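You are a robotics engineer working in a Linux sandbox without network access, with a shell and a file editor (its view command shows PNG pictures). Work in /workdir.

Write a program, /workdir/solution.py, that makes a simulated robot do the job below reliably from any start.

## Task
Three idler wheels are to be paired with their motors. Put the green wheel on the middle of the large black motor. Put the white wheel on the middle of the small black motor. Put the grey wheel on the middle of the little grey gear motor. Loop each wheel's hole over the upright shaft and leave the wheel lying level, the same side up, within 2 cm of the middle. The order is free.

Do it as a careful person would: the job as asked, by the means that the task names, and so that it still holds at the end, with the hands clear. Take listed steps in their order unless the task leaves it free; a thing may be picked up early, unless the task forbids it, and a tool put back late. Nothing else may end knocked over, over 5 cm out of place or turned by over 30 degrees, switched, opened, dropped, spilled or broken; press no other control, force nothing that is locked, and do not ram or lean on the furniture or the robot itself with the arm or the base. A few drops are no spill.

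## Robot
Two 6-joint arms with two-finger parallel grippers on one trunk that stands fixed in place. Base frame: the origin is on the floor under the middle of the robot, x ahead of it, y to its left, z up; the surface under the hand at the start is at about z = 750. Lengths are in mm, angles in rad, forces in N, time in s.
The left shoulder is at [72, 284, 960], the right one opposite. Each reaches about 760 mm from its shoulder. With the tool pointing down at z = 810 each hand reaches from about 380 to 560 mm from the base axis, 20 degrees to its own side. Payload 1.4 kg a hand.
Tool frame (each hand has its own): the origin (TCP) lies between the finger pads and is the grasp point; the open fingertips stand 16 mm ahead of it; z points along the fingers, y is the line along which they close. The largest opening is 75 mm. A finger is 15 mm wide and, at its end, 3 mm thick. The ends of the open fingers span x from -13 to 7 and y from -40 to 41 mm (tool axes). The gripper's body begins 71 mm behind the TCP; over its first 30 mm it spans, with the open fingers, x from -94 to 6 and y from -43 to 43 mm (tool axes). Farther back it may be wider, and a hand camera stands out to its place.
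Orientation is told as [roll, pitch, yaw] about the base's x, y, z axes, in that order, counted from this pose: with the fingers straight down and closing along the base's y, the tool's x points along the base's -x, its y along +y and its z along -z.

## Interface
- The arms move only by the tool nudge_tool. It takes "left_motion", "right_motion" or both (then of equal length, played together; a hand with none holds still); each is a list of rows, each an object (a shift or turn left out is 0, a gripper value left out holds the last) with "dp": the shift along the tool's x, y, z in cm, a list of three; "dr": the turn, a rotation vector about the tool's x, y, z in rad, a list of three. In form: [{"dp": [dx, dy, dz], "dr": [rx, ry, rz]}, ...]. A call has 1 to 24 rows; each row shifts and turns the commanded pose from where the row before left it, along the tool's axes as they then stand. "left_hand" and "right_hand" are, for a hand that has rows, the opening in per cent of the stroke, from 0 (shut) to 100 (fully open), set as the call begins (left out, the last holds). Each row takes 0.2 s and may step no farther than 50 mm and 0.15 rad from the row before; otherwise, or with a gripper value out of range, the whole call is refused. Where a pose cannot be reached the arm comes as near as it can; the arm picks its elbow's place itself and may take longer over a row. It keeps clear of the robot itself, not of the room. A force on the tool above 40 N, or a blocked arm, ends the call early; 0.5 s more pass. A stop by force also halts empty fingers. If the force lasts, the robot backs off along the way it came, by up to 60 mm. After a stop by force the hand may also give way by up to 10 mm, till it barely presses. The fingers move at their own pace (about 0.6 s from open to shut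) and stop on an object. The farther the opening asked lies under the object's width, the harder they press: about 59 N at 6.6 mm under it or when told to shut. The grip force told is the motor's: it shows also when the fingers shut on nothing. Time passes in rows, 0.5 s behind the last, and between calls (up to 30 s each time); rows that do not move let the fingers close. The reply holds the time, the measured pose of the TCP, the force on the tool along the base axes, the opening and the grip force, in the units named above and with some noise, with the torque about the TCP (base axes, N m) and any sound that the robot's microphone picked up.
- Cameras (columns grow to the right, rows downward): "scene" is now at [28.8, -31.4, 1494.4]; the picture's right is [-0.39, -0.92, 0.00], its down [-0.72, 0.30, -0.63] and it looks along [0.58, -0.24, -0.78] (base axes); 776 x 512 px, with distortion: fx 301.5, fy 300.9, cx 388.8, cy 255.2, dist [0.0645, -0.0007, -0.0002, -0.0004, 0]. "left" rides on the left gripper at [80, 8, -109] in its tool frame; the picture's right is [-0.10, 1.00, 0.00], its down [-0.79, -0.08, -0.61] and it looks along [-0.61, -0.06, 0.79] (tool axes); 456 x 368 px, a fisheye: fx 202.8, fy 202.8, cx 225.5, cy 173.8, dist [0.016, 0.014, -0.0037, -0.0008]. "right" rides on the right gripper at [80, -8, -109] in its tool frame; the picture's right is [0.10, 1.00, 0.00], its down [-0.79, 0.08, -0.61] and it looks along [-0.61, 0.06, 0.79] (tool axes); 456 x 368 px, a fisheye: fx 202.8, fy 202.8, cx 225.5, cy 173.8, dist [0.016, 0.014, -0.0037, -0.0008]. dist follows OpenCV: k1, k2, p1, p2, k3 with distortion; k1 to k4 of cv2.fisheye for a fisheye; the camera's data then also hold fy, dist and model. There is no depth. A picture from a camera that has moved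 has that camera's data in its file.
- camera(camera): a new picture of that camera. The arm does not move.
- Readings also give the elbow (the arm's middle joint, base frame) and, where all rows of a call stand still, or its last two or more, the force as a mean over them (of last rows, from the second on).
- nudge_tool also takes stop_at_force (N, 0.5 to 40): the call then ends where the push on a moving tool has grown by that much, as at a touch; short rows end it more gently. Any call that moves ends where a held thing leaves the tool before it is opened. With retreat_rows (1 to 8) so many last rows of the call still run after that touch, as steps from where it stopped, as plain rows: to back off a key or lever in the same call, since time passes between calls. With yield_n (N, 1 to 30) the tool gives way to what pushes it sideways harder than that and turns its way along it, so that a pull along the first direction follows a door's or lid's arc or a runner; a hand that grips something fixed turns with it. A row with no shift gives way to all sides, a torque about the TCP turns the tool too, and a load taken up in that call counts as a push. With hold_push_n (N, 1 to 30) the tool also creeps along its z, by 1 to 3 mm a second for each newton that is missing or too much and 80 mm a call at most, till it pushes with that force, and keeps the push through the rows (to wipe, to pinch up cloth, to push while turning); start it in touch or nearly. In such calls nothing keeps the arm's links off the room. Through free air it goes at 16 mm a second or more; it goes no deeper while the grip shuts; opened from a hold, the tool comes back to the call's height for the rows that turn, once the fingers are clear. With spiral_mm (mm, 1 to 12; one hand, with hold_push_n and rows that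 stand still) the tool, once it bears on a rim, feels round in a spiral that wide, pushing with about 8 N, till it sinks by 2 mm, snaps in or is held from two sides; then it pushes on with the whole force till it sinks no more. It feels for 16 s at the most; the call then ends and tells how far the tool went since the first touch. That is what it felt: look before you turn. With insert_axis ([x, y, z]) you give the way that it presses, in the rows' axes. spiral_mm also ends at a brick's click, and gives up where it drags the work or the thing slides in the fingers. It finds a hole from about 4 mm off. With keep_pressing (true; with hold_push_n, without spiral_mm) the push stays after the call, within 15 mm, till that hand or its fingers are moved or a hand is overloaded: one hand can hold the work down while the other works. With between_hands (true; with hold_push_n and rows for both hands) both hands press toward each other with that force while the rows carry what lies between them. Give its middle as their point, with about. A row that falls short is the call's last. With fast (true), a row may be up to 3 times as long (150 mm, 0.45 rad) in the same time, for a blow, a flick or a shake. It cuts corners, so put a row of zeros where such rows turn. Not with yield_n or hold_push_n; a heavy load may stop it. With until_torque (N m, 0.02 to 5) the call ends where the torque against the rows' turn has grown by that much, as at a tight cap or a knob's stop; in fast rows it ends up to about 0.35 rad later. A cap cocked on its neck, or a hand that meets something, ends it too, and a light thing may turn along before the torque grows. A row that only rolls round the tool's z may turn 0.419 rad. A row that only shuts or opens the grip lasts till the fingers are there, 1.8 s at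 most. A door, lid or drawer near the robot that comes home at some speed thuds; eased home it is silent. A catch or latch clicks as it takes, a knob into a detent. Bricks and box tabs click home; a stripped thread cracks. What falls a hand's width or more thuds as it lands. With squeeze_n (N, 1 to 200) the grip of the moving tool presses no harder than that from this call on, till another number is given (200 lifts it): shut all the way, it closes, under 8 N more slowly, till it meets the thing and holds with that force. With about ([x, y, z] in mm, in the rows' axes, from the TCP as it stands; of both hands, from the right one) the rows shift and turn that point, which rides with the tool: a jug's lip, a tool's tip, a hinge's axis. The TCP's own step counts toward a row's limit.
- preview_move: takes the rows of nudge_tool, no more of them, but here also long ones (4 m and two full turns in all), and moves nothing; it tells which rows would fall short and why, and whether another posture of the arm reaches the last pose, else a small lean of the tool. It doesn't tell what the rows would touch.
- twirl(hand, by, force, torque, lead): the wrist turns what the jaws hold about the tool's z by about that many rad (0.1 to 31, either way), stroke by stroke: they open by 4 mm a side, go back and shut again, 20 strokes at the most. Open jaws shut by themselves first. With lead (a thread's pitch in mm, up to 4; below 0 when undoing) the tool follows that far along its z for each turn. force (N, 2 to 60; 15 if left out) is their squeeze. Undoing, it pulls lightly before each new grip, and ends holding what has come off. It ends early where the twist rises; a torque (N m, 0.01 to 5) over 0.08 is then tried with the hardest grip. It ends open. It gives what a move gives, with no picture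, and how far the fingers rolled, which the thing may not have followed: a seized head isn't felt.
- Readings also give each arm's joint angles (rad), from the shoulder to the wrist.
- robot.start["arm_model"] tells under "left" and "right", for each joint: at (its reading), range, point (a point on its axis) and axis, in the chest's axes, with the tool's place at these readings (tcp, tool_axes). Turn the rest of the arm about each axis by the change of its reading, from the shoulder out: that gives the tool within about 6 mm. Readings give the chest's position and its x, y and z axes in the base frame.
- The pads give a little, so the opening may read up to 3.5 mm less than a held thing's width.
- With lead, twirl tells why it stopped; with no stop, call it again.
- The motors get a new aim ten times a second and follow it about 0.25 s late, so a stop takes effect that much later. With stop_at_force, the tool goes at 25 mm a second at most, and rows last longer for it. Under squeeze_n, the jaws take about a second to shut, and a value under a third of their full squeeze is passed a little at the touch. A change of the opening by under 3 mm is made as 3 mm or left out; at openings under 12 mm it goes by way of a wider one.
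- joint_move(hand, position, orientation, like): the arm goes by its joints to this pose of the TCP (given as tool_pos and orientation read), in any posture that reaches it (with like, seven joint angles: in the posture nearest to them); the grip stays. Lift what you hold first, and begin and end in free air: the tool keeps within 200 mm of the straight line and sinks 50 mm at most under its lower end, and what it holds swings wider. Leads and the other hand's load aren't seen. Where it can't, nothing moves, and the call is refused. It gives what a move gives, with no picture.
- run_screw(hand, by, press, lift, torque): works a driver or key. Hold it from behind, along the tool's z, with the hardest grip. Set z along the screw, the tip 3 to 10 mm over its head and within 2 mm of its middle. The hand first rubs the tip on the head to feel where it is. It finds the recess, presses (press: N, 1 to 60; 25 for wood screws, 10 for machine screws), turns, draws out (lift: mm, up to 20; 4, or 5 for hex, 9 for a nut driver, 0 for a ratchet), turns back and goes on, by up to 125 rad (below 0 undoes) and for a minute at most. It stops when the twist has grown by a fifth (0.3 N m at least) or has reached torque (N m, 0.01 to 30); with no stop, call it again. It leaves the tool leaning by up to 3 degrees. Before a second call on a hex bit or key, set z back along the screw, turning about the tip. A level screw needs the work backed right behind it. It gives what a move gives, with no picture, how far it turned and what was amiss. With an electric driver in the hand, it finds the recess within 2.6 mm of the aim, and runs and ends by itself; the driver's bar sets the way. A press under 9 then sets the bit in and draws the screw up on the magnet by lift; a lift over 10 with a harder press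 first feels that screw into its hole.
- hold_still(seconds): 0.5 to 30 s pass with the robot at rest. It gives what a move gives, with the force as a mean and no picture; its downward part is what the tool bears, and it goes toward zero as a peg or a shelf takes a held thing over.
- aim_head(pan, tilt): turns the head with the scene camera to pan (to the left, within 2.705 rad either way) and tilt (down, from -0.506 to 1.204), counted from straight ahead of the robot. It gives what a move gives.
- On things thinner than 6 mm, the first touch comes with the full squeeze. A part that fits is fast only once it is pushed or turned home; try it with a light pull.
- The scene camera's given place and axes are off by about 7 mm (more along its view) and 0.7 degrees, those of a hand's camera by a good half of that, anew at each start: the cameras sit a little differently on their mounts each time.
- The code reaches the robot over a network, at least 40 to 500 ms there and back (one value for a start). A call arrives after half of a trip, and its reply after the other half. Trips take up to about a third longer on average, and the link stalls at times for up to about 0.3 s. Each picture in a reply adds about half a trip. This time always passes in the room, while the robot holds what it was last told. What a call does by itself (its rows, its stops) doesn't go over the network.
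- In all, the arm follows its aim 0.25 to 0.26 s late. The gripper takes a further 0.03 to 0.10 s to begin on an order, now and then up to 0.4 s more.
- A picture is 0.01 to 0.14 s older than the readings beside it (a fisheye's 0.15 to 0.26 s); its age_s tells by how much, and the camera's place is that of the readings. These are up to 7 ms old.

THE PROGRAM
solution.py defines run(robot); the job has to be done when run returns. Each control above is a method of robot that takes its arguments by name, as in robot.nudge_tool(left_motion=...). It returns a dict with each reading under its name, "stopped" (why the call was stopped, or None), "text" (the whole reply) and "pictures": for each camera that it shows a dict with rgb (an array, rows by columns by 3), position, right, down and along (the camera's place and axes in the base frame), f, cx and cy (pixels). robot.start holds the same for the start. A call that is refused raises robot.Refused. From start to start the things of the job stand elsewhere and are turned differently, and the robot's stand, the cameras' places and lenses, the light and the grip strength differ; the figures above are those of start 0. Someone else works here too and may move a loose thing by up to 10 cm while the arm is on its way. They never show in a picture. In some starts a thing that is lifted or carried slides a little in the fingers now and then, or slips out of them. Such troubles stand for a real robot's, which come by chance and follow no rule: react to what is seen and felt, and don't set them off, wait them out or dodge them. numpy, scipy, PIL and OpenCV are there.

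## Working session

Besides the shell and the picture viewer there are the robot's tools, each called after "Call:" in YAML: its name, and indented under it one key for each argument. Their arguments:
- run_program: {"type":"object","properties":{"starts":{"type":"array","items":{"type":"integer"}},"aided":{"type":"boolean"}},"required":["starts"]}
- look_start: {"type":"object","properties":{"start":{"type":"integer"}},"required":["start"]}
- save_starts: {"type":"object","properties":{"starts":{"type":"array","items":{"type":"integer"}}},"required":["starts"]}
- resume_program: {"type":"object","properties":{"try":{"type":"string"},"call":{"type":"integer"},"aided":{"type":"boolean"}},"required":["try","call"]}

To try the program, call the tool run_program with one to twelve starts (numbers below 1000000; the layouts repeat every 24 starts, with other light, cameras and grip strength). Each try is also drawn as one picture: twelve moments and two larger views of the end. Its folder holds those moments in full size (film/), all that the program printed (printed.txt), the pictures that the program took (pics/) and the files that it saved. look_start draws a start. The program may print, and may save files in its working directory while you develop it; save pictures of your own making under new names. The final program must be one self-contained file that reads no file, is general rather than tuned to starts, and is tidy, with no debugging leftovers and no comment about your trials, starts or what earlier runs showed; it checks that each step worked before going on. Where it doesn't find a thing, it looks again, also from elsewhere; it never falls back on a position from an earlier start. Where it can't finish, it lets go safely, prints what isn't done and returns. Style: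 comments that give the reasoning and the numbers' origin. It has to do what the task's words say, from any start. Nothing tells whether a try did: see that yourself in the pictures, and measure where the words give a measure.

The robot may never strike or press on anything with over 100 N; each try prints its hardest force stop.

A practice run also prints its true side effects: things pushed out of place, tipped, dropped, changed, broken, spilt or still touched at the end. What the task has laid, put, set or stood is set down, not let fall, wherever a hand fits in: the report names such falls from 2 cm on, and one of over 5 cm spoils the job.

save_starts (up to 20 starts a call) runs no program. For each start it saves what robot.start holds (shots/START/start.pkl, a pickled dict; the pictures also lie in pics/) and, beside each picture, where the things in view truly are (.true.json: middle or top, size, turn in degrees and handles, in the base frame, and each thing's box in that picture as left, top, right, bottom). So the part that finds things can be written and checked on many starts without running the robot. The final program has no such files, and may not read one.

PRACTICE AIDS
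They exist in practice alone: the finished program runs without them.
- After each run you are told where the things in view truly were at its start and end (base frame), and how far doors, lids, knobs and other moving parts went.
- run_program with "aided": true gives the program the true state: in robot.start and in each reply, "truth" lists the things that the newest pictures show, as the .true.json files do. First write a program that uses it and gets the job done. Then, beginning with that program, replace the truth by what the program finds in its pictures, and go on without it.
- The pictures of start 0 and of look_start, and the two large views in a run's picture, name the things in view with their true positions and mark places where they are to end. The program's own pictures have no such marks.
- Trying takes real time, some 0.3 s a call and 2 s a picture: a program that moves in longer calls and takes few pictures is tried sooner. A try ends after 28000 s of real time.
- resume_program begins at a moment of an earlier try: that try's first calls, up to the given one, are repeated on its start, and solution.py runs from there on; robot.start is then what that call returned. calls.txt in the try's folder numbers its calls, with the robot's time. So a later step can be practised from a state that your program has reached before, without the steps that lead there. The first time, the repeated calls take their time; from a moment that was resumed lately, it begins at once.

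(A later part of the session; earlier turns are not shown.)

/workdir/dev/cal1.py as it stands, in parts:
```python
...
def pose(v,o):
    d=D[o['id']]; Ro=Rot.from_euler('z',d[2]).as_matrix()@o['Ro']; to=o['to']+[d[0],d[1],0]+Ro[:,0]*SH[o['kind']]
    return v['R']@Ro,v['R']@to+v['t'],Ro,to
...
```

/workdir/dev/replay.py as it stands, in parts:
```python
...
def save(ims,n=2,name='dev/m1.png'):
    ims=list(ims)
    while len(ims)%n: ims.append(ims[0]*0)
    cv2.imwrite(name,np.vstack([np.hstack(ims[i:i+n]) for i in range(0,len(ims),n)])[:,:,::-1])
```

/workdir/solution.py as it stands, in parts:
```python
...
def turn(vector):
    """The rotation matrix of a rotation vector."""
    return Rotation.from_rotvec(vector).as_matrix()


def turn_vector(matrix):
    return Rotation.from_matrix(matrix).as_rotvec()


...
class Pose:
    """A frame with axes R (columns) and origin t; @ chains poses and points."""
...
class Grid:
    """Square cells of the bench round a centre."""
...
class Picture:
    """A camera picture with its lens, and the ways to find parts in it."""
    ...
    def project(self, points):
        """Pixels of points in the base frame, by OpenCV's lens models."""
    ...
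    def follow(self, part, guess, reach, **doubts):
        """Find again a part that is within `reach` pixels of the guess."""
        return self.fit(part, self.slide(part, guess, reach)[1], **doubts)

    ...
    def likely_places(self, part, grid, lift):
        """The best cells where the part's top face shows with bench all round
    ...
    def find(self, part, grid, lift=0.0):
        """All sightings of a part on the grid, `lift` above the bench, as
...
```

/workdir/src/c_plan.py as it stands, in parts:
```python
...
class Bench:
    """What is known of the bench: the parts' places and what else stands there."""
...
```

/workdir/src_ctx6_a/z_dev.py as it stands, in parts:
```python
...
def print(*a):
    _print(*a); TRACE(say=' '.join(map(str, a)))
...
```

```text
truly, parts that move: boom upper link turns from 0 (shut) to 20 (open) degrees: -0 at the start, -0 to -0 on the way, -0 at the end; boom forearm turns from 0 (shut) to 25 (open) degrees: 0 at the start, 0 to 0 on the way, 0 at the end; boom turntable turns from 0 (shut) to 20 (open) degrees: -0 at the start, -0 to -0 on the way, -0 at the end; large stepper motor shaft turns from 0 (shut) to 360 (open) degrees: 0 at the start, 0 to 0 on the way, 0 at the end; gear motor shaft turns from 0 (shut) to 360 (open) degrees: 0 at the start, 0 to 0 on the way, -0 at the end; tight bore of the white idler wheel slides from 0 (shut) to 5 (open) mm: 0 at the start, 0 to 0 on the way, 0 at the end; shaft of the small stepper motor marked x turns from 0 (shut) to 360 (open) degrees: 0 at the start, 0 to 0 on the way, -0 at the end; tight bore of the green idler wheel slides from 0 (shut) to 5 (open) mm: 0 at the start, 0 to 0 on the way, 0 at the end
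The white wheel lies on the small motor.
The green wheel lies on the large motor.
The grey wheel lies on the gear motor.

start 222: the program ran to its end; ended at 333 s after 265 calls; force stops 0; side effects: none; picture: runs/025_start222/film.png
truly, at the start (base frame, mm): green idler wheel middle [606.0, -287.0, 756.0], turned -89.0 degrees; large stepper motor middle [434.0, -339.0, 775.0], turned 110.0 degrees; white idler wheel middle [421.0, -17.0, 756.0], turned -70.0 degrees; small stepper motor marked x middle [674.0, -32.0, 770.0], turned -107.0 degrees; grey idler wheel middle [401.0, 117.0, 756.0], turned -25.0 degrees; small gear motor middle [553.0, -111.0, 763.0], turned 180.0 degrees; black cable clip middle [384.0, -134.0, 755.0], turned 63.0 degrees; bottle cap middle [360.0, -750.0, 966.0], turned 90.0 degrees; water bottle middle [360.0, -750.0, 854.0], turned 90.0 degrees; brown prototype board middle [400.0, -192.0, 752.0], turned 59.0 degrees; large stepper motor shaft middle [436.0, -343.0, 809.0], turned to 0.0 degrees (shut 0.0, open 360.0); boom upper link middle [562.0, -489.0, 987.0], turned to -0.0 degrees (shut 0.0, open 20.0); boom forearm middle [567.0, -458.0, 1056.0], turned to 0.0 degrees (shut 0.0, open 25.0); yellow motor strap middle [398.0, -268.0, 752.0], turned 63.0 degrees; boom signal wire middle [585.0, -383.0, 980.0]; boom servo wire middle [597.0, -388.0, 966.0]
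truly, at the end (base frame, mm): green idler wheel middle [436.0, -343.0, 807.0], turned -40.0 degrees; large stepper motor middle [434.0, -339.0, 775.0], turned 110.0 degrees; white idler wheel middle [675.0, -29.0, 796.0], turned -45.0 degrees; small stepper motor marked x middle [674.0, -32.0, 770.0], turned -107.0 degrees; grey idler wheel middle [553.0, -112.0, 779.0], turned -69.0 degrees; small gear motor middle [553.0, -111.0, 763.0], turned 180.0 degrees; bottle cap middle [360.0, -750.0, 966.0], turned 90.0 degrees; large stepper motor shaft middle [436.0, -343.0, 809.0], turned to -0.0 degrees (shut 0.0, open 360.0); tight bore of the green idler wheel middle [436.0, -343.0, 809.0], slid to 0.0 (shut 0.0, open 5.0); water bottle middle [360.0, -750.0, 854.0], turned 90.0 degrees; boom upper link middle [562.0, -489.0, 987.0], turned to -0.0 degrees (shut 0.0, open 20.0); yellow motor strap middle [398.0, -268.0, 752.0], turned 63.0 degrees; boom forearm middle [567.0, -458.0, 1056.0], turned to 0.0 degrees (shut 0.0, open 25.0); boom signal wire middle [585.0, -383.0, 980.0]; boom servo wire middle [597.0, -388.0, 966.0]; brown prototype board middle [400.0, -192.0, 752.0], turned 59.0 degrees
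truly, parts that move: large stepper motor shaft turns from 0 (shut) to 360 (open) degrees: 0 at the start, 0 to 0 on the way, -0 at the end; boom upper link turns from 0 (shut) to 20 (open) degrees: -0 at the start, -0 to -0 on the way, -0 at the end; boom forearm turns from 0 (shut) to 25 (open) degrees: 0 at the start, 0 to 0 on the way, 0 at the end; boom turntable turns from 0 (shut) to 20 (open) degrees: -0 at the start, -0 to -0 on the way, -0 at the end; tight bore of the grey idler wheel slides from 0 (shut) to 5 (open) mm: 0 at the start, 0 to 0 on the way, 0 at the end; tight bore of the white idler wheel slides from 0 (shut) to 5 (open) mm: 0 at the start, 0 to 0 on the way, 0 at the end; shaft of the small stepper motor marked x turns from 0 (shut) to 360 (open) degrees: -0 at the start, -0 to -0 on the way, -0 at the end; camera head turns from 0 (shut) to 40 (open) degrees: 0 at the start, 0 to 0 on the way, 0 at the end
The grey wheel lies on the gear motor.
Setback: the small motor is not to be reached with this grip.
The white wheel lies on the small motor.
The green wheel lies on the large motor.

start 223: the program ran to its end; ended at 252 s after 215 calls; force stops 0; side effects: none; picture: runs/025_start223/film.png
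truly, at the start (base frame, mm): green idler wheel middle [481.0, -287.0, 756.0], turned -110.0 degrees; large stepper motor middle [278.0, -400.0, 775.0], turned -52.0 degrees; white idler wheel middle [443.0, -157.0, 756.0], turned 156.0 degrees; small stepper motor marked x middle [560.0, -119.0, 770.0], turned 44.0 degrees; grey idler wheel middle [379.0, 77.0, 756.0], turned -142.0 degrees; small gear motor middle [514.0, -28.0, 763.0], turned 95.0 degrees; large stepper motor shaft middle [275.0, -396.0, 809.0], turned to 0.0 degrees (shut 0.0, open 360.0); brown prototype board middle [350.0, -288.0, 752.0], turned 59.0 degrees; yellow motor strap middle [348.0, -364.0, 752.0], turned 63.0 degrees; boom signal wire middle [535.0, -383.0, 980.0]; boom servo wire middle [547.0, -388.0, 966.0]; black cable clip middle [334.0, -230.0, 755.0], turned 63.0 degrees; tight bore of the grey idler wheel middle [379.0, 77.0, 758.0], slid to 0.0 (shut 0.0, open 5.0); boom turntable middle [557.0, -399.0, 852.0], turned to -0.0 degrees (shut 0.0, open 20.0); boom upper link middle [512.0, -489.0, 987.0], turned to -0.0 degrees (shut 0.0, open 20.0); boom video cable middle [581.0, -394.0, 980.0]
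truly, at the end (base frame, mm): green idler wheel middle [274.0, -395.0, 807.0], turned -163.0 degrees; large stepper motor middle [278.0, -400.0, 775.0], turned -52.0 degrees; white idler wheel middle [558.0, -123.0, 796.0], turned 155.0 degrees; small stepper motor marked x middle [560.0, -119.0, 770.0], turned 44.0 degrees; grey idler wheel middle [519.0, -32.0, 779.0], turned -143.0 degrees; small gear motor middle [519.0, -31.0, 763.0], turned 96.0 degrees; large stepper motor shaft middle [275.0, -396.0, 809.0], turned to 0.0 degrees (shut 0.0, open 360.0); tight bore of the green idler wheel middle [274.0, -395.0, 809.0], slid to 0.0 (shut 0.0, open 5.0); bottle cap middle [310.0, -750.0, 966.0], turned 90.0 degrees; yellow motor strap middle [348.0, -364.0, 752.0], turned 63.0 degrees; boom upper link middle [512.0, -489.0, 987.0], turned to -0.0 degrees (shut 0.0, open 20.0); water bottle middle [310.0, -750.0, 854.0], turned 90.0 degrees; boom forearm middle [517.0, -458.0, 1056.0], turned to 0.0 degrees (shut 0.0, open 25.0); brown prototype board middle [350.0, -288.0, 752.0], turned 59.0 degrees; boom signal wire middle [535.0, -383.0, 980.0]; boom servo wire middle [547.0, -388.0, 966.0]
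truly, parts that move: large stepper motor shaft turns from 0 (shut) to 360 (open) degrees: 0 at the start, 0 to 0 on the way, 0 at the end; tight bore of the grey idler wheel slides from 0 (shut) to 5 (open) mm: 0 at the start, 0 to 0 on the way, 0 at the end; boom turntable turns from 0 (shut) to 20 (open) degrees: -0 at the start, -0 to -0 on the way, -0 at the end; boom upper link turns from 0 (shut) to 20 (open) degrees: -0 at the start, -0 to -0 on the way, -0 at the end; boom forearm turns from 0 (shut) to 25 (open) degrees: 0 at the start, 0 to 0 on the way, 0 at the end; gear motor shaft turns from 0 (shut) to 360 (open) degrees: 0 at the start, 0 to 0 on the way, -0 at the end; tight bore of the white idler wheel slides from 0 (shut) to 5 (open) mm: 0 at the start, 0 to 0 on the way, 0 at the end; shaft of the small stepper motor marked x turns from 0 (shut) to 360 (open) degrees: 0 at the start, 0 to 0 on the way, 0 at the end
The white wheel lies on the small motor.
The grey wheel lies on the gear motor.
The green wheel lies on the large motor.
```

View /workdir/runs/025_start213/film.png

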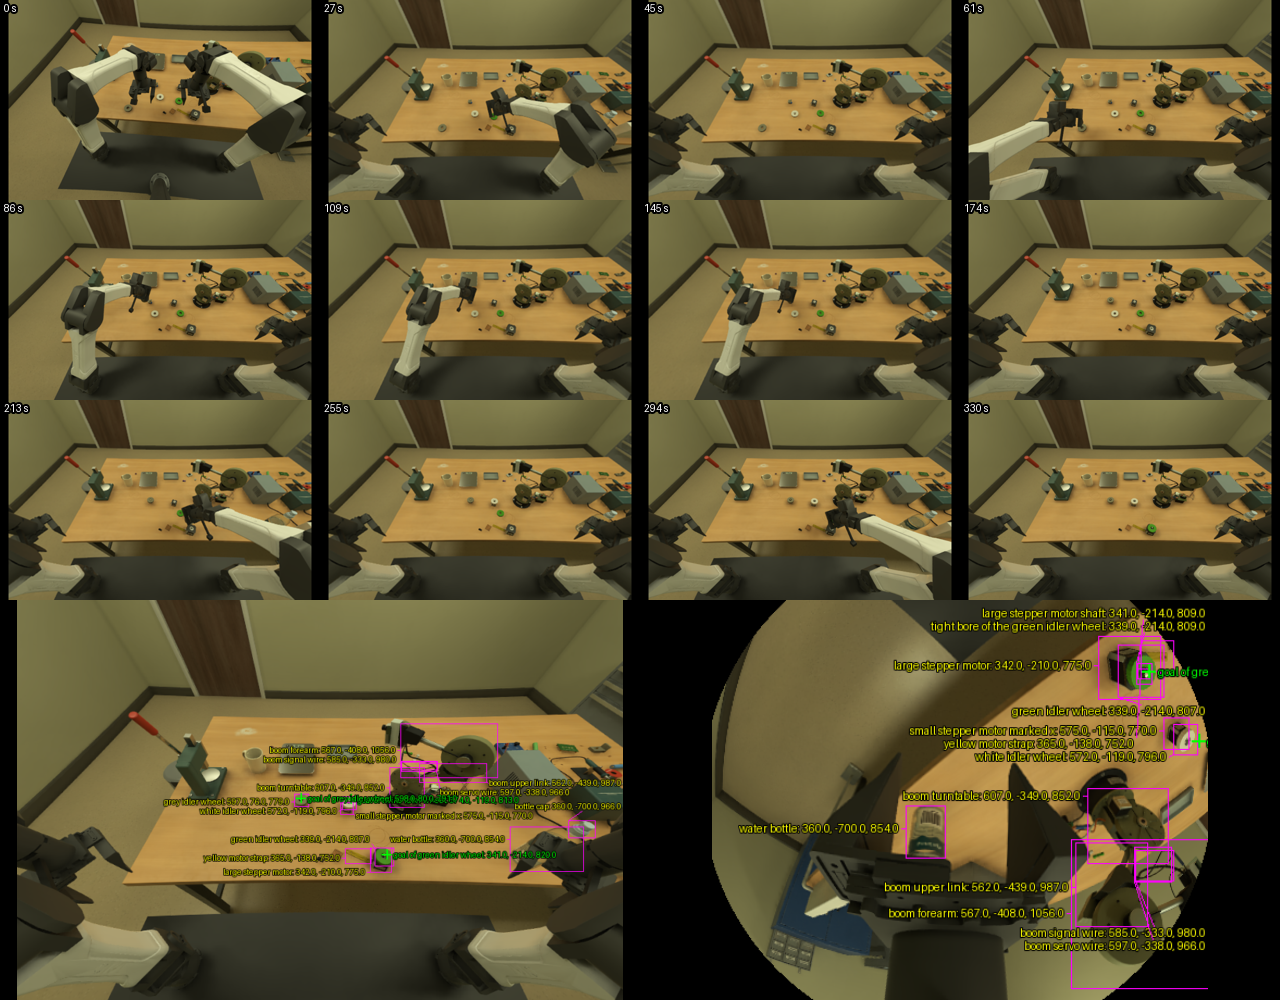

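View /workdir/runs/025_start222/film.png

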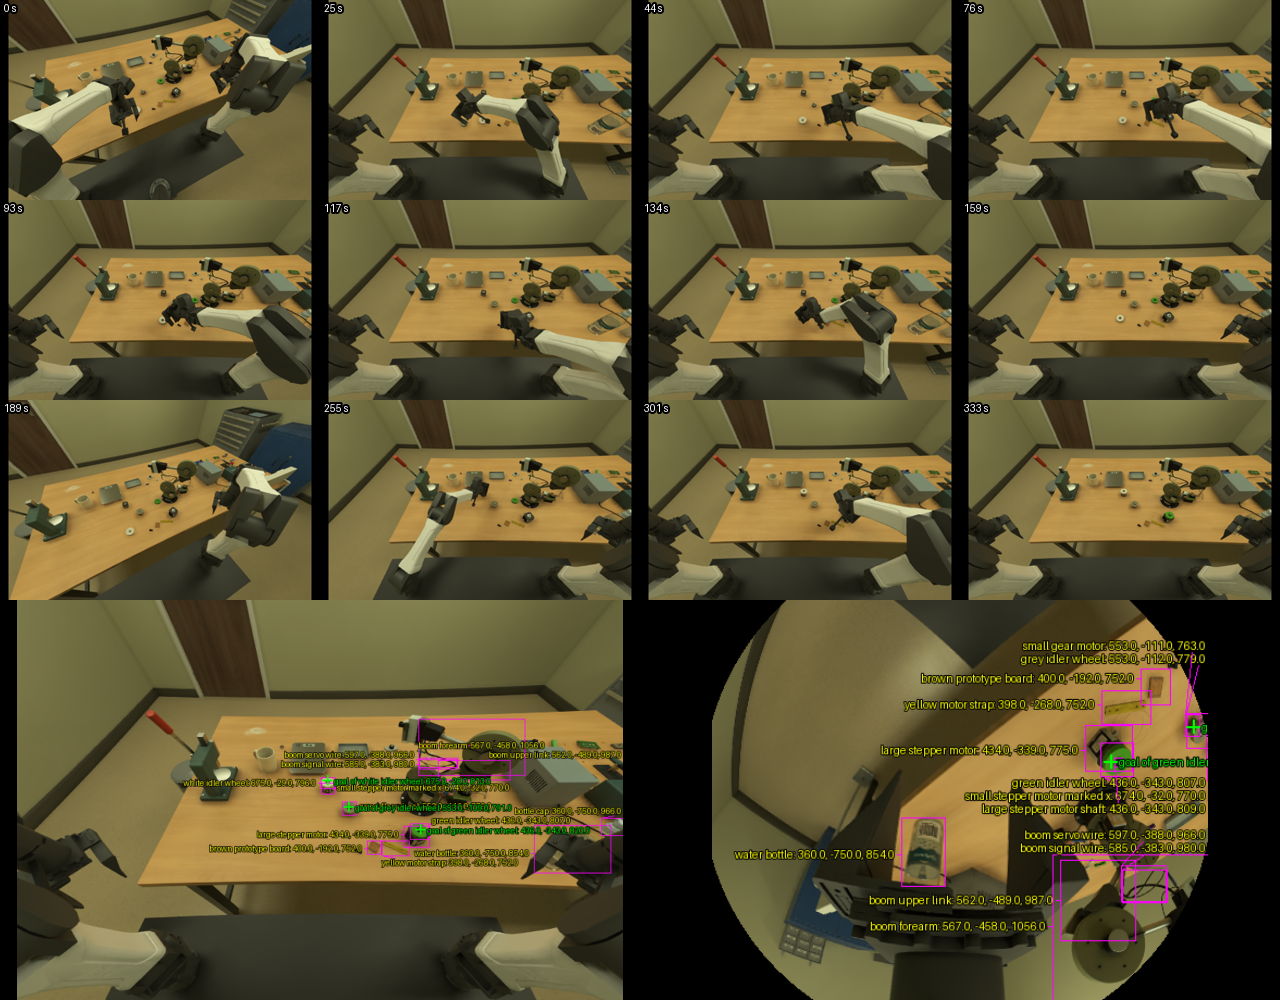

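```bash
cd /workdir && ls runs/025_start213 runs/025_start213/pics | head -40; head -c 2500 runs/025_start213/calls.txt; cat dev/calls.py | head -40
```

```text
runs/025_start213:
calls.txt
film
film.png
pics
printed.txt
solution.py

runs/025_start213/pics:
000_left.json
000_left.png
000_right.json
000_right.png
000_scene.json
000_scene.png
006_scene.json
006_scene.png
013_right.json
013_right.png
014_scene.json
014_scene.png
016_right.json
016_right.png
028_scene.json
028_scene.png
035_left.json
035_left.png
036_scene.json
036_scene.png
038_left.json
038_left.png
041_left.json
041_left.png
043_left.json
043_left.png
045_left.json
045_left.png
048_left.json
048_left.png
055_left.json
1 4.7 s nudge_tool
2 9.4 s nudge_tool
3 10.8 s aim_head
4 12.2 s hold_still
5 12.5 s camera
6 20.1 s preview_move
7 20.4 s preview_move
8 24.9 s nudge_tool
9 26.6 s nudge_tool
10 26.9 s camera
11 27.5 s camera
12 31.2 s nudge_tool
13 31.6 s camera
14 33.0 s nudge_tool
15 34.2 s nudge_tool
16 35.7 s nudge_tool
17 37.3 s nudge_tool
18 39.0 s nudge_tool
19 43.4 s nudge_tool
20 44.7 s aim_head
21 46.0 s hold_still
22 46.3 s camera
23 54.3 s preview_move
24 54.7 s preview_move
25 58.8 s nudge_tool
26 60.0 s nudge_tool
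27 60.3 s camera
28 61.0 s camera
29 64.7 s nudge_tool
30 65.1 s camera
31 67.2 s nudge_tool
32 67.6 s camera
33 69.4 s nudge_tool
34 69.7 s camera
35 71.2 s nudge_tool
36 71.5 s camera
37 74.3 s nudge_tool
38 74.6 s camera
39 76.7 s nudge_tool
40 78.0 s nudge_tool
41 79.8 s nudge_tool
42 81.5 s nudge_tool
43 83.8 s nudge_tool
44 84.2 s camera
45 85.8 s camera
46 89.3 s nudge_tool
47 89.7 s camera
48 91.6 s nudge_tool
49 92.0 s camera
50 93.7 s nudge_tool
51 94.0 s camera
52 95.8 s nudge_tool
53 96.1 s camera
54 97.6 s nudge_tool
55 98.0 s camera
56 99.5 s nudge_tool
57 99.8 s camera
58 101.3 s nudge_tool
59 101.8 s camera
60 103.3 s nudge_tool
61 103.7 s camera
62 105.2 s nudge_tool
63 105.5 s camera
64 107.0 s nudge_tool
65 107.4 s camera
66 108.8 s nudge_tool
67 109.3 s camera
68 110.8 s nudge_tool
69 111.1 s camera
70 112.8 s nudge_tool
71 113.2 s camera
72 114.7 s nudge_tool
73 115.1 s camera
74 116.5 s nudge_tool
75 116.9 s camera
76 118.4 s nudge_tool
77 118.8 s camera
78 120.3 s nudge_tool
79 120.6 s camera
80 122.4 s nudge_tool
81 122.9 s camera
82 124.4 s nudge_tool
83 124.7 s camera
84 127.0 s nudge_tool
85 128.6 s nudge_tool
86 128.9 s camera
87 130.6 s nudge_tool
88 130.9 s camera
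89 132.7 s nudge_tool
90 133.0 s camera
91 134.8 s nudge_tool
92 135.1 s camera
93 136.8 s nudge_tool
94 137.2 s camera
95 139.0 s nudge_tool
96 139.4 s camera
97 141.2 s nudge_tool
98 141.5 s camera
99 143.2 s nudge_tool
100 143.5 s camera
101 145.3 s nudge_tool
102 145.6 s camera
103 147.4 s nudge_tool
104 147.8 s camera
105 149.3 s nudge_tool
106 149.7 s camera
107 151.2 s nudge_tool
108 151.5 s camera
109 153.1 s nudge_tool
110 153.4 s camera
111 155.9 s nudge_tool
112 157.6 s nudge_tool
113 159.1 s nudge_tool
114 159.5 s camera
115 161.1 s nudge_tool
116 163.6 s nudge_tool
117 165.2 s nudge_tool
118 166.5 s nudge_tool
119 171.1 s nudge_tool
120 172.5 s aim_head
121 173.9 s hold_still
122 174.3 s camera
123 180.8 s preview_move
124 181.1 s preview_move
1import sys; sys.path.insert(0,'dev')
from ana import *
log=load(sys.argv[1]); a,b=int(sys.argv[2]),int(sys.argv[3])
for i,(n,k,r) in enumerate(log[a:b],a):
    if n=='trace': print(i,'   ',' '.join(f'{x}={v if isinstance(v,str) else np.round(v,1)}' for x,v in k.items())[:150]); continue
    if n=='nudge_tool':
        s='left' if 'left_motion' in k else 'right'
        print(i,s[0],len(k[s+'_motion']),'pos',np.round(r[s+'_tool_pos']),'F',np.round(r[s+'_ft_force']),'gap',r[s+'_finger_gap'],(r['stopped'] or '')[:30])
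    elif n=='camera': print(i,'cam',k['camera'])
```

```bash
cd /workdir && for s in 213 216 220 222; do echo == $s; ls runs/025_start$s/pics | grep png | tr '\n' ' ' | cut -c1-1500; echo; done
```

```text
== 213
000_left.png 000_right.png 000_scene.png 006_scene.png 013_right.png 014_scene.png 016_right.png 028_scene.png 035_left.png 036_scene.png 038_left.png 041_left.png 043_left.png 045_left.png 048_left.png 055_left.png 056_scene.png 058_left.png 061_left.png 063_left.png 065_left.png 068_left.png 070_left.png 072_left.png 075_left.png 077_left.png 079_left.png 082_left.png 084_left.png 086_left.png 089_left.png 091_left.png 093_left.png 095_left.png 098_left.png 100_left.png 103_left.png 106_left.png 108_left.png 110_left.png 113_left.png 115_left.png 117_left.png 119_left.png 122_left.png 124_left.png 126_left.png 128_left.png 131_left.png 135_left.png 145_scene.png 151_right.png 152_scene.png 154_right.png 156_right.png 158_right.png 160_right.png 163_right.png 172_right.png 173_scene.png 175_right.png 177_right.png 179_right.png 181_right.png 183_right.png 186_right.png 188_right.png 190_right.png 192_right.png 194_right.png 199_right.png 207_scene.png 212_right.png 213_scene.png 215_right.png 217_right.png 219_right.png 221_right.png 223_right.png 231_right.png 232_scene.png 234_right.png 236_right.png 238_right.png 240_right.png 242_right.png 244_right.png 246_right.png 249_right.png 251_right.png 255_right.png 262_scene.png 

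== 216
000_left.png 000_right.png 000_scene.png 010_scene.png 017_left.png 018_scene.png 020_left.png 033_scene.png 040_left.png 041_scene.png 043_left.png 046_left.png 048_left.png 050_left.png 053_left.png 063_left.png 064_scene.png 066_left.png 069_left.png 071_left.png 073_left.png 076_left.png 078_left.png 080_left.png 083_left.png 085_left.png 087_left.png 090_left.png 093_left.png 095_left.png 098_left.png 100_left.png 102_left.png 105_left.png 107_left.png 109_left.png 111_left.png 114_left.png 116_left.png 118_left.png 120_left.png 125_left.png 136_scene.png 142_right.png 143_scene.png 145_right.png 147_right.png 149_right.png 152_right.png 154_right.png 162_right.png 163_scene.png 165_right.png 167_right.png 169_right.png 171_right.png 174_right.png 176_right.png 178_right.png 180_right.png 182_right.png 184_right.png 189_right.png 198_scene.png 203_right.png 204_scene.png 206_right.png 208_right.png 210_right.png 212_right.png 214_right.png 222_right.png 223_scene.png 225_right.png 227_right.png 229_right.png 231_right.png 233_right.png 235_right.png 237_right.png 240_right.png 242_right.png 246_right.png 253_scene.png 

== 220
000_left.png 000_right.png 000_scene.png 009_scene.png 016_right.png 017_scene.png 019_right.png 022_right.png 024_right.png 026_right.png 029_right.png 037_right.png 038_scene.png 040_right.png 043_right.png 045_right.png 047_right.png 049_right.png 052_right.png 054_right.png 056_right.png 058_right.png 061_right.png 065_right.png 074_scene.png 081_right.png 082_scene.png 084_right.png 095_scene.png 101_right.png 102_scene.png 104_right.png 106_right.png 108_right.png 111_right.png 113_right.png 121_right.png 122_scene.png 124_right.png 126_right.png 128_right.png 130_right.png 133_right.png 135_right.png 137_right.png 139_right.png 141_right.png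 146_right.png 153_scene.png 159_right.png 160_scene.png 162_right.png 164_right.png 166_right.png 168_right.png 171_right.png 179_right.png 180_scene.png 182_right.png 184_right.png 186_right.png 188_right.png 190_right.png 192_right.png 194_right.png 197_right.png 199_right.png 201_right.png 203_right.png 205_right.png 207_right.png 209_right.png 211_right.png 213_right.png 216_right.png 220_right.png 229_scene.png 

== 222
000_left.png 000_right.png 000_scene.png 008_scene.png 015_right.png 016_scene.png 018_right.png 020_right.png 023_right.png 025_right.png 027_right.png 036_right.png 037_scene.png 039_right.png 041_right.png 044_right.png 046_right.png 048_right.png 050_right.png 052_right.png 055_right.png 057_right.png 059_right.png 061_right.png 063_right.png 066_right.png 068_right.png 073_right.png 084_scene.png 090_right.png 091_scene.png 093_right.png 095_right.png 098_right.png 100_right.png 102_right.png 111_right.png 116_scene.png 120_right.png 125_scene.png 126_right.png 145_scene.png 148_scene.png 151_scene.png 154_scene.png 157_left.png 161_left.png 164_left.png 169_right.png 172_right.png 176_right.png 185_left.png 186_scene.png 188_left.png 190_left.png 192_left.png 194_left.png 196_left.png 204_left.png 205_scene.png 207_left.png 209_left.png 211_left.png 213_left.png 215_left.png 217_left.png 219_left.png 221_left.png 224_left.png 226_left.png 230_left.png 239_scene.png 244_right.png 245_scene.png 247_right.png 249_right.png 251_right.png 253_right.png 255_right.png 263_right.png 264_scene.png 266_right.png 268_right.png 270_right.png 272_right.png 274_right.png 276_right.png 278_right.png 280_right.png 282_right.png 287_right.png 295_scene.png 
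```

```bash
cd /workdir && python3 - <<'E'
from PIL import Image, ImageDraw
def sheet(rows,out):
    W,H=456,368
    im=Image.new('RGB',(W*max(len(r) for r in rows),H*len(rows)))
    d=ImageDraw.Draw(im)
    for j,r in enumerate(rows):
        for i,(s,n) in enumerate(r):
            p=Image.open(f'runs/025_start{s}/pics/{n}.png').convert('RGB')
            if 'scene' in n: p=p.crop((250,150,560,400)).resize((W,H),Image.LANCZOS)
            im.paste(p,(i*W,j*H)); d.text((i*W+4,j*H+4),f'{s} {n}',fill='yellow')
    im.save(out)
sheet([[(213,'013_right'),(213,'016_right'),(213,'006_scene'),(213,'028_scene')],
       [(216,'017_left'),(216,'020_left'),(216,'010_scene'),(216,'033_scene')],
       [(220,'081_right'),(220,'084_right'),(220,'074_scene'),(220,'095_scene')]],'dev/v_setbacks.png')
sheet([[(222,'084_scene'),(222,'111_right'),(222,'116_scene'),(222,'120_right')],
       [(222,'125_scene'),(222,'126_right'),(222,'145_scene'),(222,'204_left')]],'dev/v_222.png')
E
```

```text
(no output)
```

View /workdir/dev/v_setbacks.png

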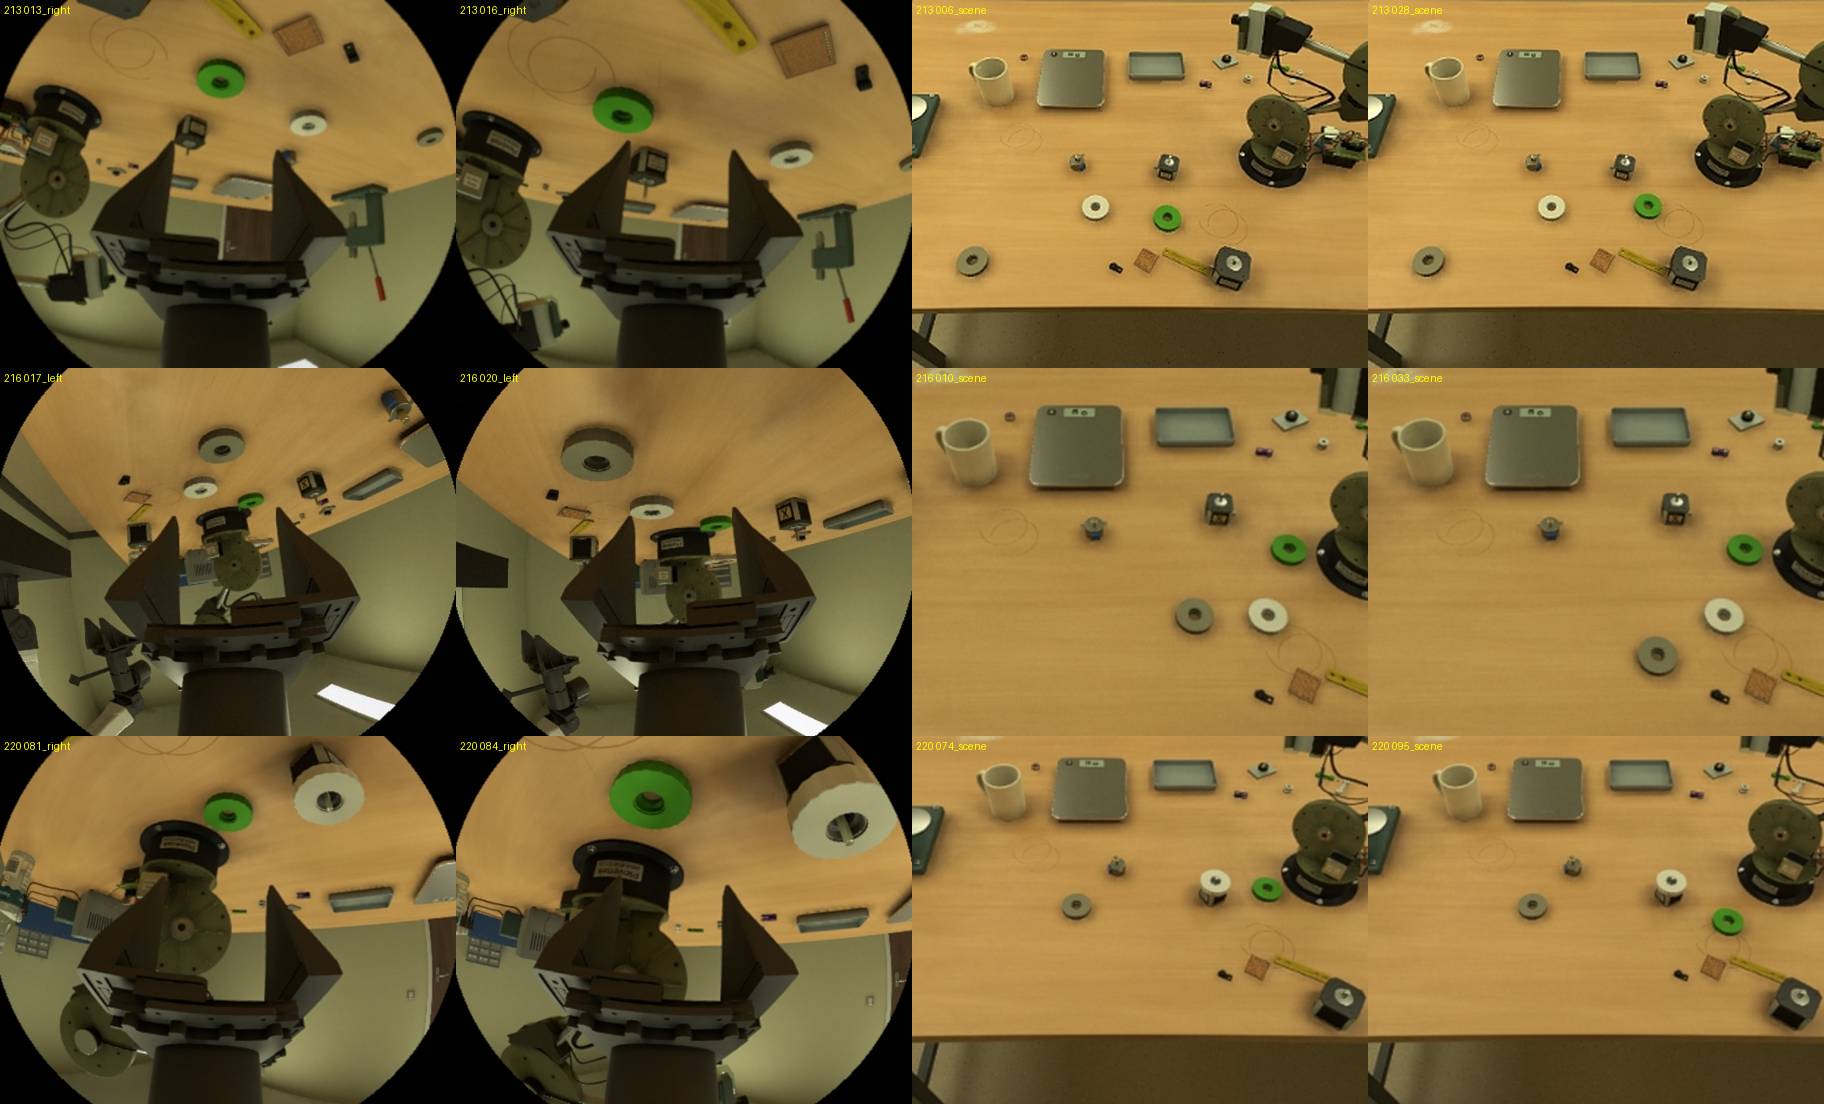

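View /workdir/dev/v_222.png

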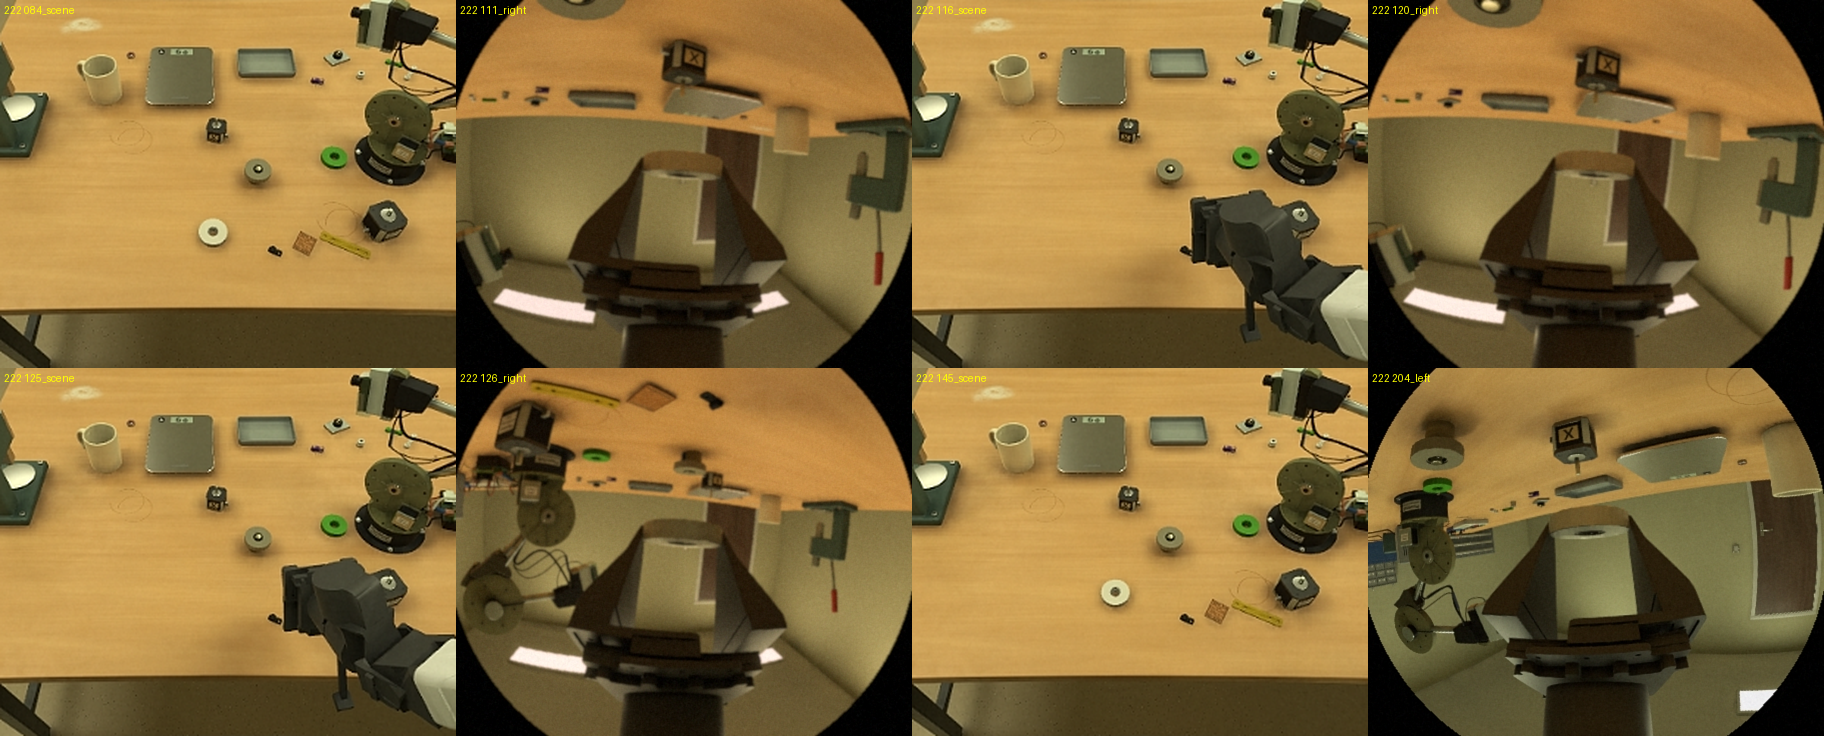

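```bash
cd /workdir && cat runs/025_start222/pics/111_right.json; ls dev; cat dev/ana.py | head -40; cat > dev/t222.py <<'E'
import sys, json, numpy as np
sys.path.insert(0,'.')
from PIL import Image
import importlib.util
spec=importlib.util.spec_from_file_location('sol','solution.py'); S=importlib.util.module_from_spec(spec); spec.loader.exec_module(S)
def load(p):
    j=json.load(open(p+'.json')); j['rgb']=np.array(Image.open(p+'.png').convert('RGB')); return j
motor=[p for p in S.PARTS if p.name=='small motor'][0]
for n in ('111_right','120_right','204_left'):
    d=load('runs/025_start222/pics/'+n)
    print(n,{k:v for k,v in d.items() if k!='rgb'})
E
python3 dev/t222.py
```

```text
{"position": [466.4, -72.0, 877.6], "right": [-0.2082, 0.9754, -0.0728], "down": [-0.0666, 0.0602, 0.996], "along": [0.9759, 0.2122, 0.0525], "f": 202.8, "cx": 225.5, "cy": 173.8, "fy": 202.8, "dist": [0.016, 0.014, -0.0037, -0.0008], "model": "fisheye", "age_s": 0.154}all.pkl
ana.py
base.py
boom.py
bore.py
boxerr.py
bundle.sh
cal0.pkl
cal0.py
cal1.pkl
cal1.py
calls.py
cam.py
close.py
col.py
collect.py
crops.png
crops.py
edge.py
errm.py
exp2.py
exp3.py
exp4.py
exp5.py
exp6.py
exp7.py
exp8.py
final.sh
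fit1.py
fr2.py
fric.py
gstat.py
inject.py
inject2.py
kin.py
logm.py
m0.png
m1.png
m2.png
mk.sh
mont.py
mot.py
ov.py
par.json
reach.py
rep.py
rep2.py
rep3.py
replay.py
res4.pkl
rp1.py
rp2.py
seqs
slide.py
spare.py
sum.py
summ.py
surv.py
tarm.py
tboom.py
tcost.py
tedge.py
tfind.py
tfind2.py
tfind3.py
tgear.py
thr.py
thr2.py
tplan.py
ts2.py
tscore.py
tsearch.py
ttip.py
ttip2.py
tv2.py
tvar.py
v_222.png
v_a.py
v_setbacks.png
vis.py
zoom.py
import sys; sys.path.insert(0,'dev')
from tfind import *
exec(open('src/b_arm.py').read())
MOT={w.name:m for w,m in MOTOR_OF.items()}
def load(run): return pickle.load(open(run+'/log.pkl','rb'))
def shaft_xy(tr,mname):
    T={t['name']:t for t in tr}
    for n,t in T.items():
        if 'shaft' in n and n.split()[0]==mname.split()[0]: return np.array(t['pivot'][:2])
    t=[t for t in tr if NAME.get(t['name'])==mname]
    return (truepose(t[0])@[P[mname].shaft_x,0,0])[:2] if t else None
def threads(run):
    log=load(run); last=None; out=[]
    for i,(n,k,r) in enumerate(log):
        if 'left_tool_pos' in r: last=r
        if n=='camera': pic=r
        if n=='trace' and 'wheel' in k: w=k['wheel']; side=k['arm']
        if n=='trace' and 'over' in k:
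            tr=pic.get('truth',[]); tw=[t for t in tr if NAME.get(t['name'])==w]; s=shaft_xy(tr,MOT[w].name)
            a=np.array(Rotation.from_euler('xyz',last[side+'_orientation']).as_matrix()[:,1]); hd=np.arctan2(-a[0],a[1])
            true=np.r_[(np.r_[s-tw[0]['centre'][:2],0]@turn(hd*UP))[:2],tw[0]['centre'][2]-756-MOT[w].seat] if tw and s is not None else np.full(3,np.nan)
            out.append((i,w,side,k,true,pic))
    return out
if __name__=='__main__':
  for run in sys.argv[1:]:
    g={}
    for i,w,side,k,true,pic in threads(run): g.setdefault((w,side,'hi' if k['over']>15 else 'lo'),[]).append(np.r_[k['aside'][:2],k['left']]-true)
    for key,v in g.items(): print(run[5:],key,len(v),np.nanmean(v,0),np.nanstd(v,0))
111_right {'position': [466.4, -72.0, 877.6], 'right': [-0.2082, 0.9754, -0.0728], 'down': [-0.0666, 0.0602, 0.996], 'along': [0.9759, 0.2122, 0.0525], 'f': 202.8, 'cx': 225.5, 'cy': 173.8, 'fy': 202.8, 'dist': [0.016, 0.014, -0.0037, -0.0008], 'model': 'fisheye', 'age_s': 0.154}
120_right {'position': [464.5, -73.8, 871.9], 'right': [-0.2104, 0.974, -0.0841], 'down': [-0.063, 0.0723, 0.9954], 'along': [0.9755, 0.2147, 0.0463], 'f': 202.8, 'cx': 225.5, 'cy': 173.8, 'fy': 202.8, 'dist': [0.016, 0.014, -0.0037, -0.0008], 'model': 'fisheye', 'age_s': 0.172}
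204_left {'position': [494.1, 84.6, 880.1], 'right': [0.5062, 0.8584, 0.0834], 'down': [-0.0975, -0.0391, 0.9945], 'along': [0.8569, -0.5115, 0.0639], 'f': 202.8, 'cx': 225.5, 'cy': 173.8, 'fy': 202.8, 'dist': [0.016, 0.014, -0.0037, -0.0008], 'model': 'fisheye', 'age_s': 0.21}
```

```bash
cd /workdir && cat > dev/t222.py <<'E'
import sys, json, numpy as np
from PIL import Image
import importlib.util
np.set_printoptions(precision=2,suppress=True)
spec=importlib.util.spec_from_file_location('sol','solution.py'); S=importlib.util.module_from_spec(spec); spec.loader.exec_module(S)
def load(p):
    j=json.load(open(p+'.json')); j['rgb']=np.array(Image.open(p+'.png').convert('RGB')); return j
motor=[p for p in S.PARTS if p.name=='small motor'][0]
for n in ('111_right','120_right','204_left'):
    P=S.Picture(load('runs/025_start222/pics/'+n))
    g=S.Grid(np.array([674,-32.]),140,140)
    print(n,'likely',[(round(float(s),2),p) for s,p in P.likely_places(motor,g,0)])
    print('   find',[(round(float(s),2),p.t) for s,p in P.find(motor,g)])
    true=S.Pose(S.turn(np.radians(-107)*S.UP),[674,-32,750])
    print('   projected true', P.project(true@[0,0,38.]))
    for yaw in range(0,90,10):
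        s=P.follow(motor,S.Pose(S.turn(np.radians(yaw)*S.UP),[674,-32,750]),24)
        print('     ',yaw,round(s.quality,2),s.pose.t,np.degrees(S.turn_vector(s.pose.R)))
E
python3 dev/t222.py
```

```text
111_right likely [(0.82, array([ 814., -106.])), (0.73, array([666., -34.])), (0.65, array([ 760., -108.])), (0.58, array([ 814., -166.]))]
   find [(0.44, array([676.31, -32.48, 744.85])), (0.12, array([ 879.5 , -117.55,  733.71])), (0.07, array([ 885.16, -181.29,  732.82])), (0.05, array([ 761.6 , -107.96,  745.2 ]))]
   projected true [227.63  81.41]
      0 0.49 [672.69 -35.08 746.85] [-1.57  2.3  -3.24]
      10 0.48 [673.84 -34.49 746.23] [-1.74  2.23 -2.01]
      20 0.47 [666.18 -32.19 749.6 ] [ 2.62  1.25 25.39]
      30 0.5 [666.89 -34.77 750.07] [-0.85 -0.61 33.66]
      40 0.5 [668.36 -34.28 749.35] [-0.47 -0.73 34.71]
      50 0.57 [683.57 -31.03 743.18] [-0.33 -2.55 47.08]
      60 0.69 [675.94 -32.92 745.02] [ 0.46  3.02 64.57]
      70 0.77 [676.25 -32.52 744.89] [ 1.27  2.16 73.82]
      80 0.77 [676.25 -32.51 744.89] [ 1.26  2.15 73.8 ]
120_right likely [(0.8, array([ 814., -110.])), (0.77, array([ 814., -138.])), (0.74, array([ 814., -170.])), (0.69, array([664., -34.]))]
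   find [(0.42, array([676.86, -32.16, 744.71])), (0.14, array([ 837.03, -147.44,  744.94])), (0.14, array([ 839.98, -108.85,  756.38])), (0.07, array([ 768.16, -150.55,  771.6 ]))]
   projected true [228.87  88.23]
      0 0.53 [674.15 -34.2  746.08] [-0.19  2.   -3.07]
      10 0.6 [678.18 -29.92 744.22] [2.55 1.63 4.3 ]
      20 0.49 [678.54 -28.74 743.07] [-2.01 -0.09 13.84]
      30 0.48 [669.81 -33.57 748.53] [-0.15 -0.78 36.13]
      40 0.48 [670.25 -33.46 748.34] [-0.14 -0.83 36.42]
      50 0.6 [682.66 -30.57 742.86] [ 1.09  0.96 57.27]
      60 0.65 [678.75 -31.8  743.98] [ 0.39  1.92 65.01]
      70 0.78 [676.78 -32.17 744.74] [ 1.03  1.79 74.04]
      80 0.78 [676.84 -32.17 744.71] [ 1.    1.8  74.05]
204_left likely [(0.8, array([694., -48.])), (0.43, array([ 562., -142.])), (0.32, array([ 564., -172.])), (0.27, array([814.,   2.]))]
   find [(0.65, array([674.28, -37.15, 759.76])), (0.06, array([ 545.74, -124.35,  755.88])), (0.03, array([ 551.83, -139.8 ,  755.53])), (0.01, array([850.58,  -8.74, 743.18]))]
   projected true [210.37  79.06]
      0 0.68 [675.42 -38.87 759.08] [-2.39 -0.24 -9.15]
      10 0.5 [686.91 -42.61 754.75] [-0.14 -2.45  4.16]
      20 0.61 [682.73 -44.44 755.7 ] [-2.21  1.53 19.65]
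      30 0.57 [681.78 -44.24 755.94] [-2.74  1.86 24.03]
      40 0.43 [673.4  -39.24 758.38] [-1.26 -2.95 45.44]
      50 0.68 [673.36 -36.01 760.13] [-1.25  0.73 57.51]
      60 0.68 [673.31 -35.9  760.18] [-1.22  0.68 57.67]
      70 0.9 [674.3  -37.16 759.75] [-1.5   0.95 73.86]
      80 0.9 [674.3  -37.16 759.75] [-1.49  0.94 73.88]
```

```bash
cd /workdir && cat >> dev/t222.py <<'E'
print()
reach=S.Bench().reach
for n in ('008_scene','084_scene','091_scene','116_scene','125_scene','145_scene','148_scene','151_scene','154_scene'):
    P=S.Picture(load('runs/025_start222/pics/'+n))
    f=P.find(motor,reach)
    print(n,[(round(float(s),2),p.t) for s,p in f])
    if n in('084_scene','116_scene'):
        c=f[0][1].t
        for m in ('111_right','120_right'):
            Q=S.Picture(load('runs/025_start222/pics/'+m))
            g=S.Grid(c,140,140)
            print('   ',m,[(round(float(s),2),p) for s,p in Q.likely_places(motor,g,0)])
            print('   ',m,[(round(float(s),2),p.t) for s,p in Q.find(motor,g)])
E
python3 dev/t222.py | sed -n '/^$/,$p'; cat runs/025_start222/printed.txt
```

```text
008_scene [(0.42, array([677.15, -25.9 , 751.87])), (0.14, array([ 441.56, -359.03,  748.52])), (0.1, array([391.06, 114.58, 749.88])), (0.07, array([ 353.91, -705.32,  753.39]))]
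084_scene [(0.44, array([677.29, -25.86, 751.84])), (0.12, array([ 441.14, -358.79,  748.64])), (0.06, array([ 352.74, -707.62,  752.06])), (0.05, array([767.14,   4.12, 752.46]))]
    111_right [(0.84, array([ 815.29, -109.86])), (0.74, array([665.29, -33.86])), (0.65, array([ 759.29, -107.86])), (0.6, array([ 813.29, -165.86]))]
    111_right [(0.45, array([676.26, -32.5 , 744.88])), (0.14, array([ 827.76, -109.68,  761.59])), (0.08, array([ 885.56, -181.35,  732.74])), (0.05, array([ 760.13, -107.97,  745.65]))]
    120_right [(0.77, array([ 817.29, -109.86])), (0.74, array([ 817.29, -143.86])), (0.74, array([ 817.29, -165.86])), (0.68, array([665.29, -33.86]))]
    120_right [(0.42, array([676.86, -32.17, 744.7 ])), (0.18, array([ 831.09, -113.36,  746.46])), (0.1, array([ 835.55, -153.85,  757.43])), (0.08, array([ 901.39, -174.15,  727.63]))]
091_scene [(0.42, array([676.57, -26.33, 752.33])), (0.11, array([610.97, 393.45, 746.92])), (0.06, array([776.14,   2.76, 754.98])), (0.05, array([ 640.9 , -221.14,  748.88]))]
116_scene [(0.42, array([676.61, -26.36, 752.32])), (0.11, array([ 443.55, -359.61,  748.32])), (0.06, array([776.13,   2.76, 754.96])), (0.02, array([ 473.78, -282.49,  748.49]))]
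    111_right [(0.83, array([ 816.61, -106.36])), (0.75, array([ 816.61, -166.36])), (0.74, array([664.61, -34.36])), (0.65, array([ 758.61, -108.36]))]
    111_right [(0.45, array([676.33, -32.49, 744.84])), (0.16, array([ 829.35, -114.97,  748.28])), (0.09, array([ 886.44, -182.06,  732.41])), (0.04, array([ 760.89, -107.71,  745.41]))]
    120_right [(0.78, array([ 816.61, -110.36])), (0.76, array([ 816.61, -166.36])), (0.76, array([ 816.61, -142.36])), (0.68, array([664.61, -34.36]))]
    120_right [(0.42, array([676.83, -32.16, 744.71])), (0.18, array([ 831.45, -113.48,  746.36])), (0.11, array([ 837.9 , -141.76,  756.84])), (0.09, array([ 904.46, -178.45,  726.82]))]
125_scene [(0.42, array([676.67, -26.32, 752.3 ])), (0.09, array([ 444.88, -360.31,  748.62])), (0.05, array([775.22,   2.83, 754.96])), (0.01, array([ 478.95, -288.18,  750.07]))]
145_scene [(0.41, array([676.74, -26.31, 752.23])), (0.12, array([ 441.21, -359.  ,  748.61])), (0.07, array([ 351.82, -708.38,  753.45])), (0.06, array([768.49,   4.05, 752.42]))]
148_scene [(0.43, array([676.75, -26.32, 752.24])), (0.15, array([ 439.  , -344.94,  747.35])), (0.06, array([ 353.37, -707.96,  754.52])), (0.05, array([769.93,   2.22, 752.45]))]
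151_scene [(0.45, array([677.15, -25.44, 751.35])), (0.07, array([ 454.76, -356.42,  751.9 ])), (0.07, array([ 554.18, -110.72,  747.65])), (0.06, array([767.67,   4.46, 751.5 ]))]
154_scene [(0.43, array([678.49, -27.56, 750.15])), (0.18, array([ 442.36, -359.32,  746.91])), (0.1, array([ 422.76, -341.86,  753.58])), (0.08, array([ 360.1 , -697.92,  744.91]))]
The grey wheel lies on the gear motor.
Setback: the small motor is not to be reached with this grip.
The white wheel lies on the small motor.
The green wheel lies on the large motor.
```

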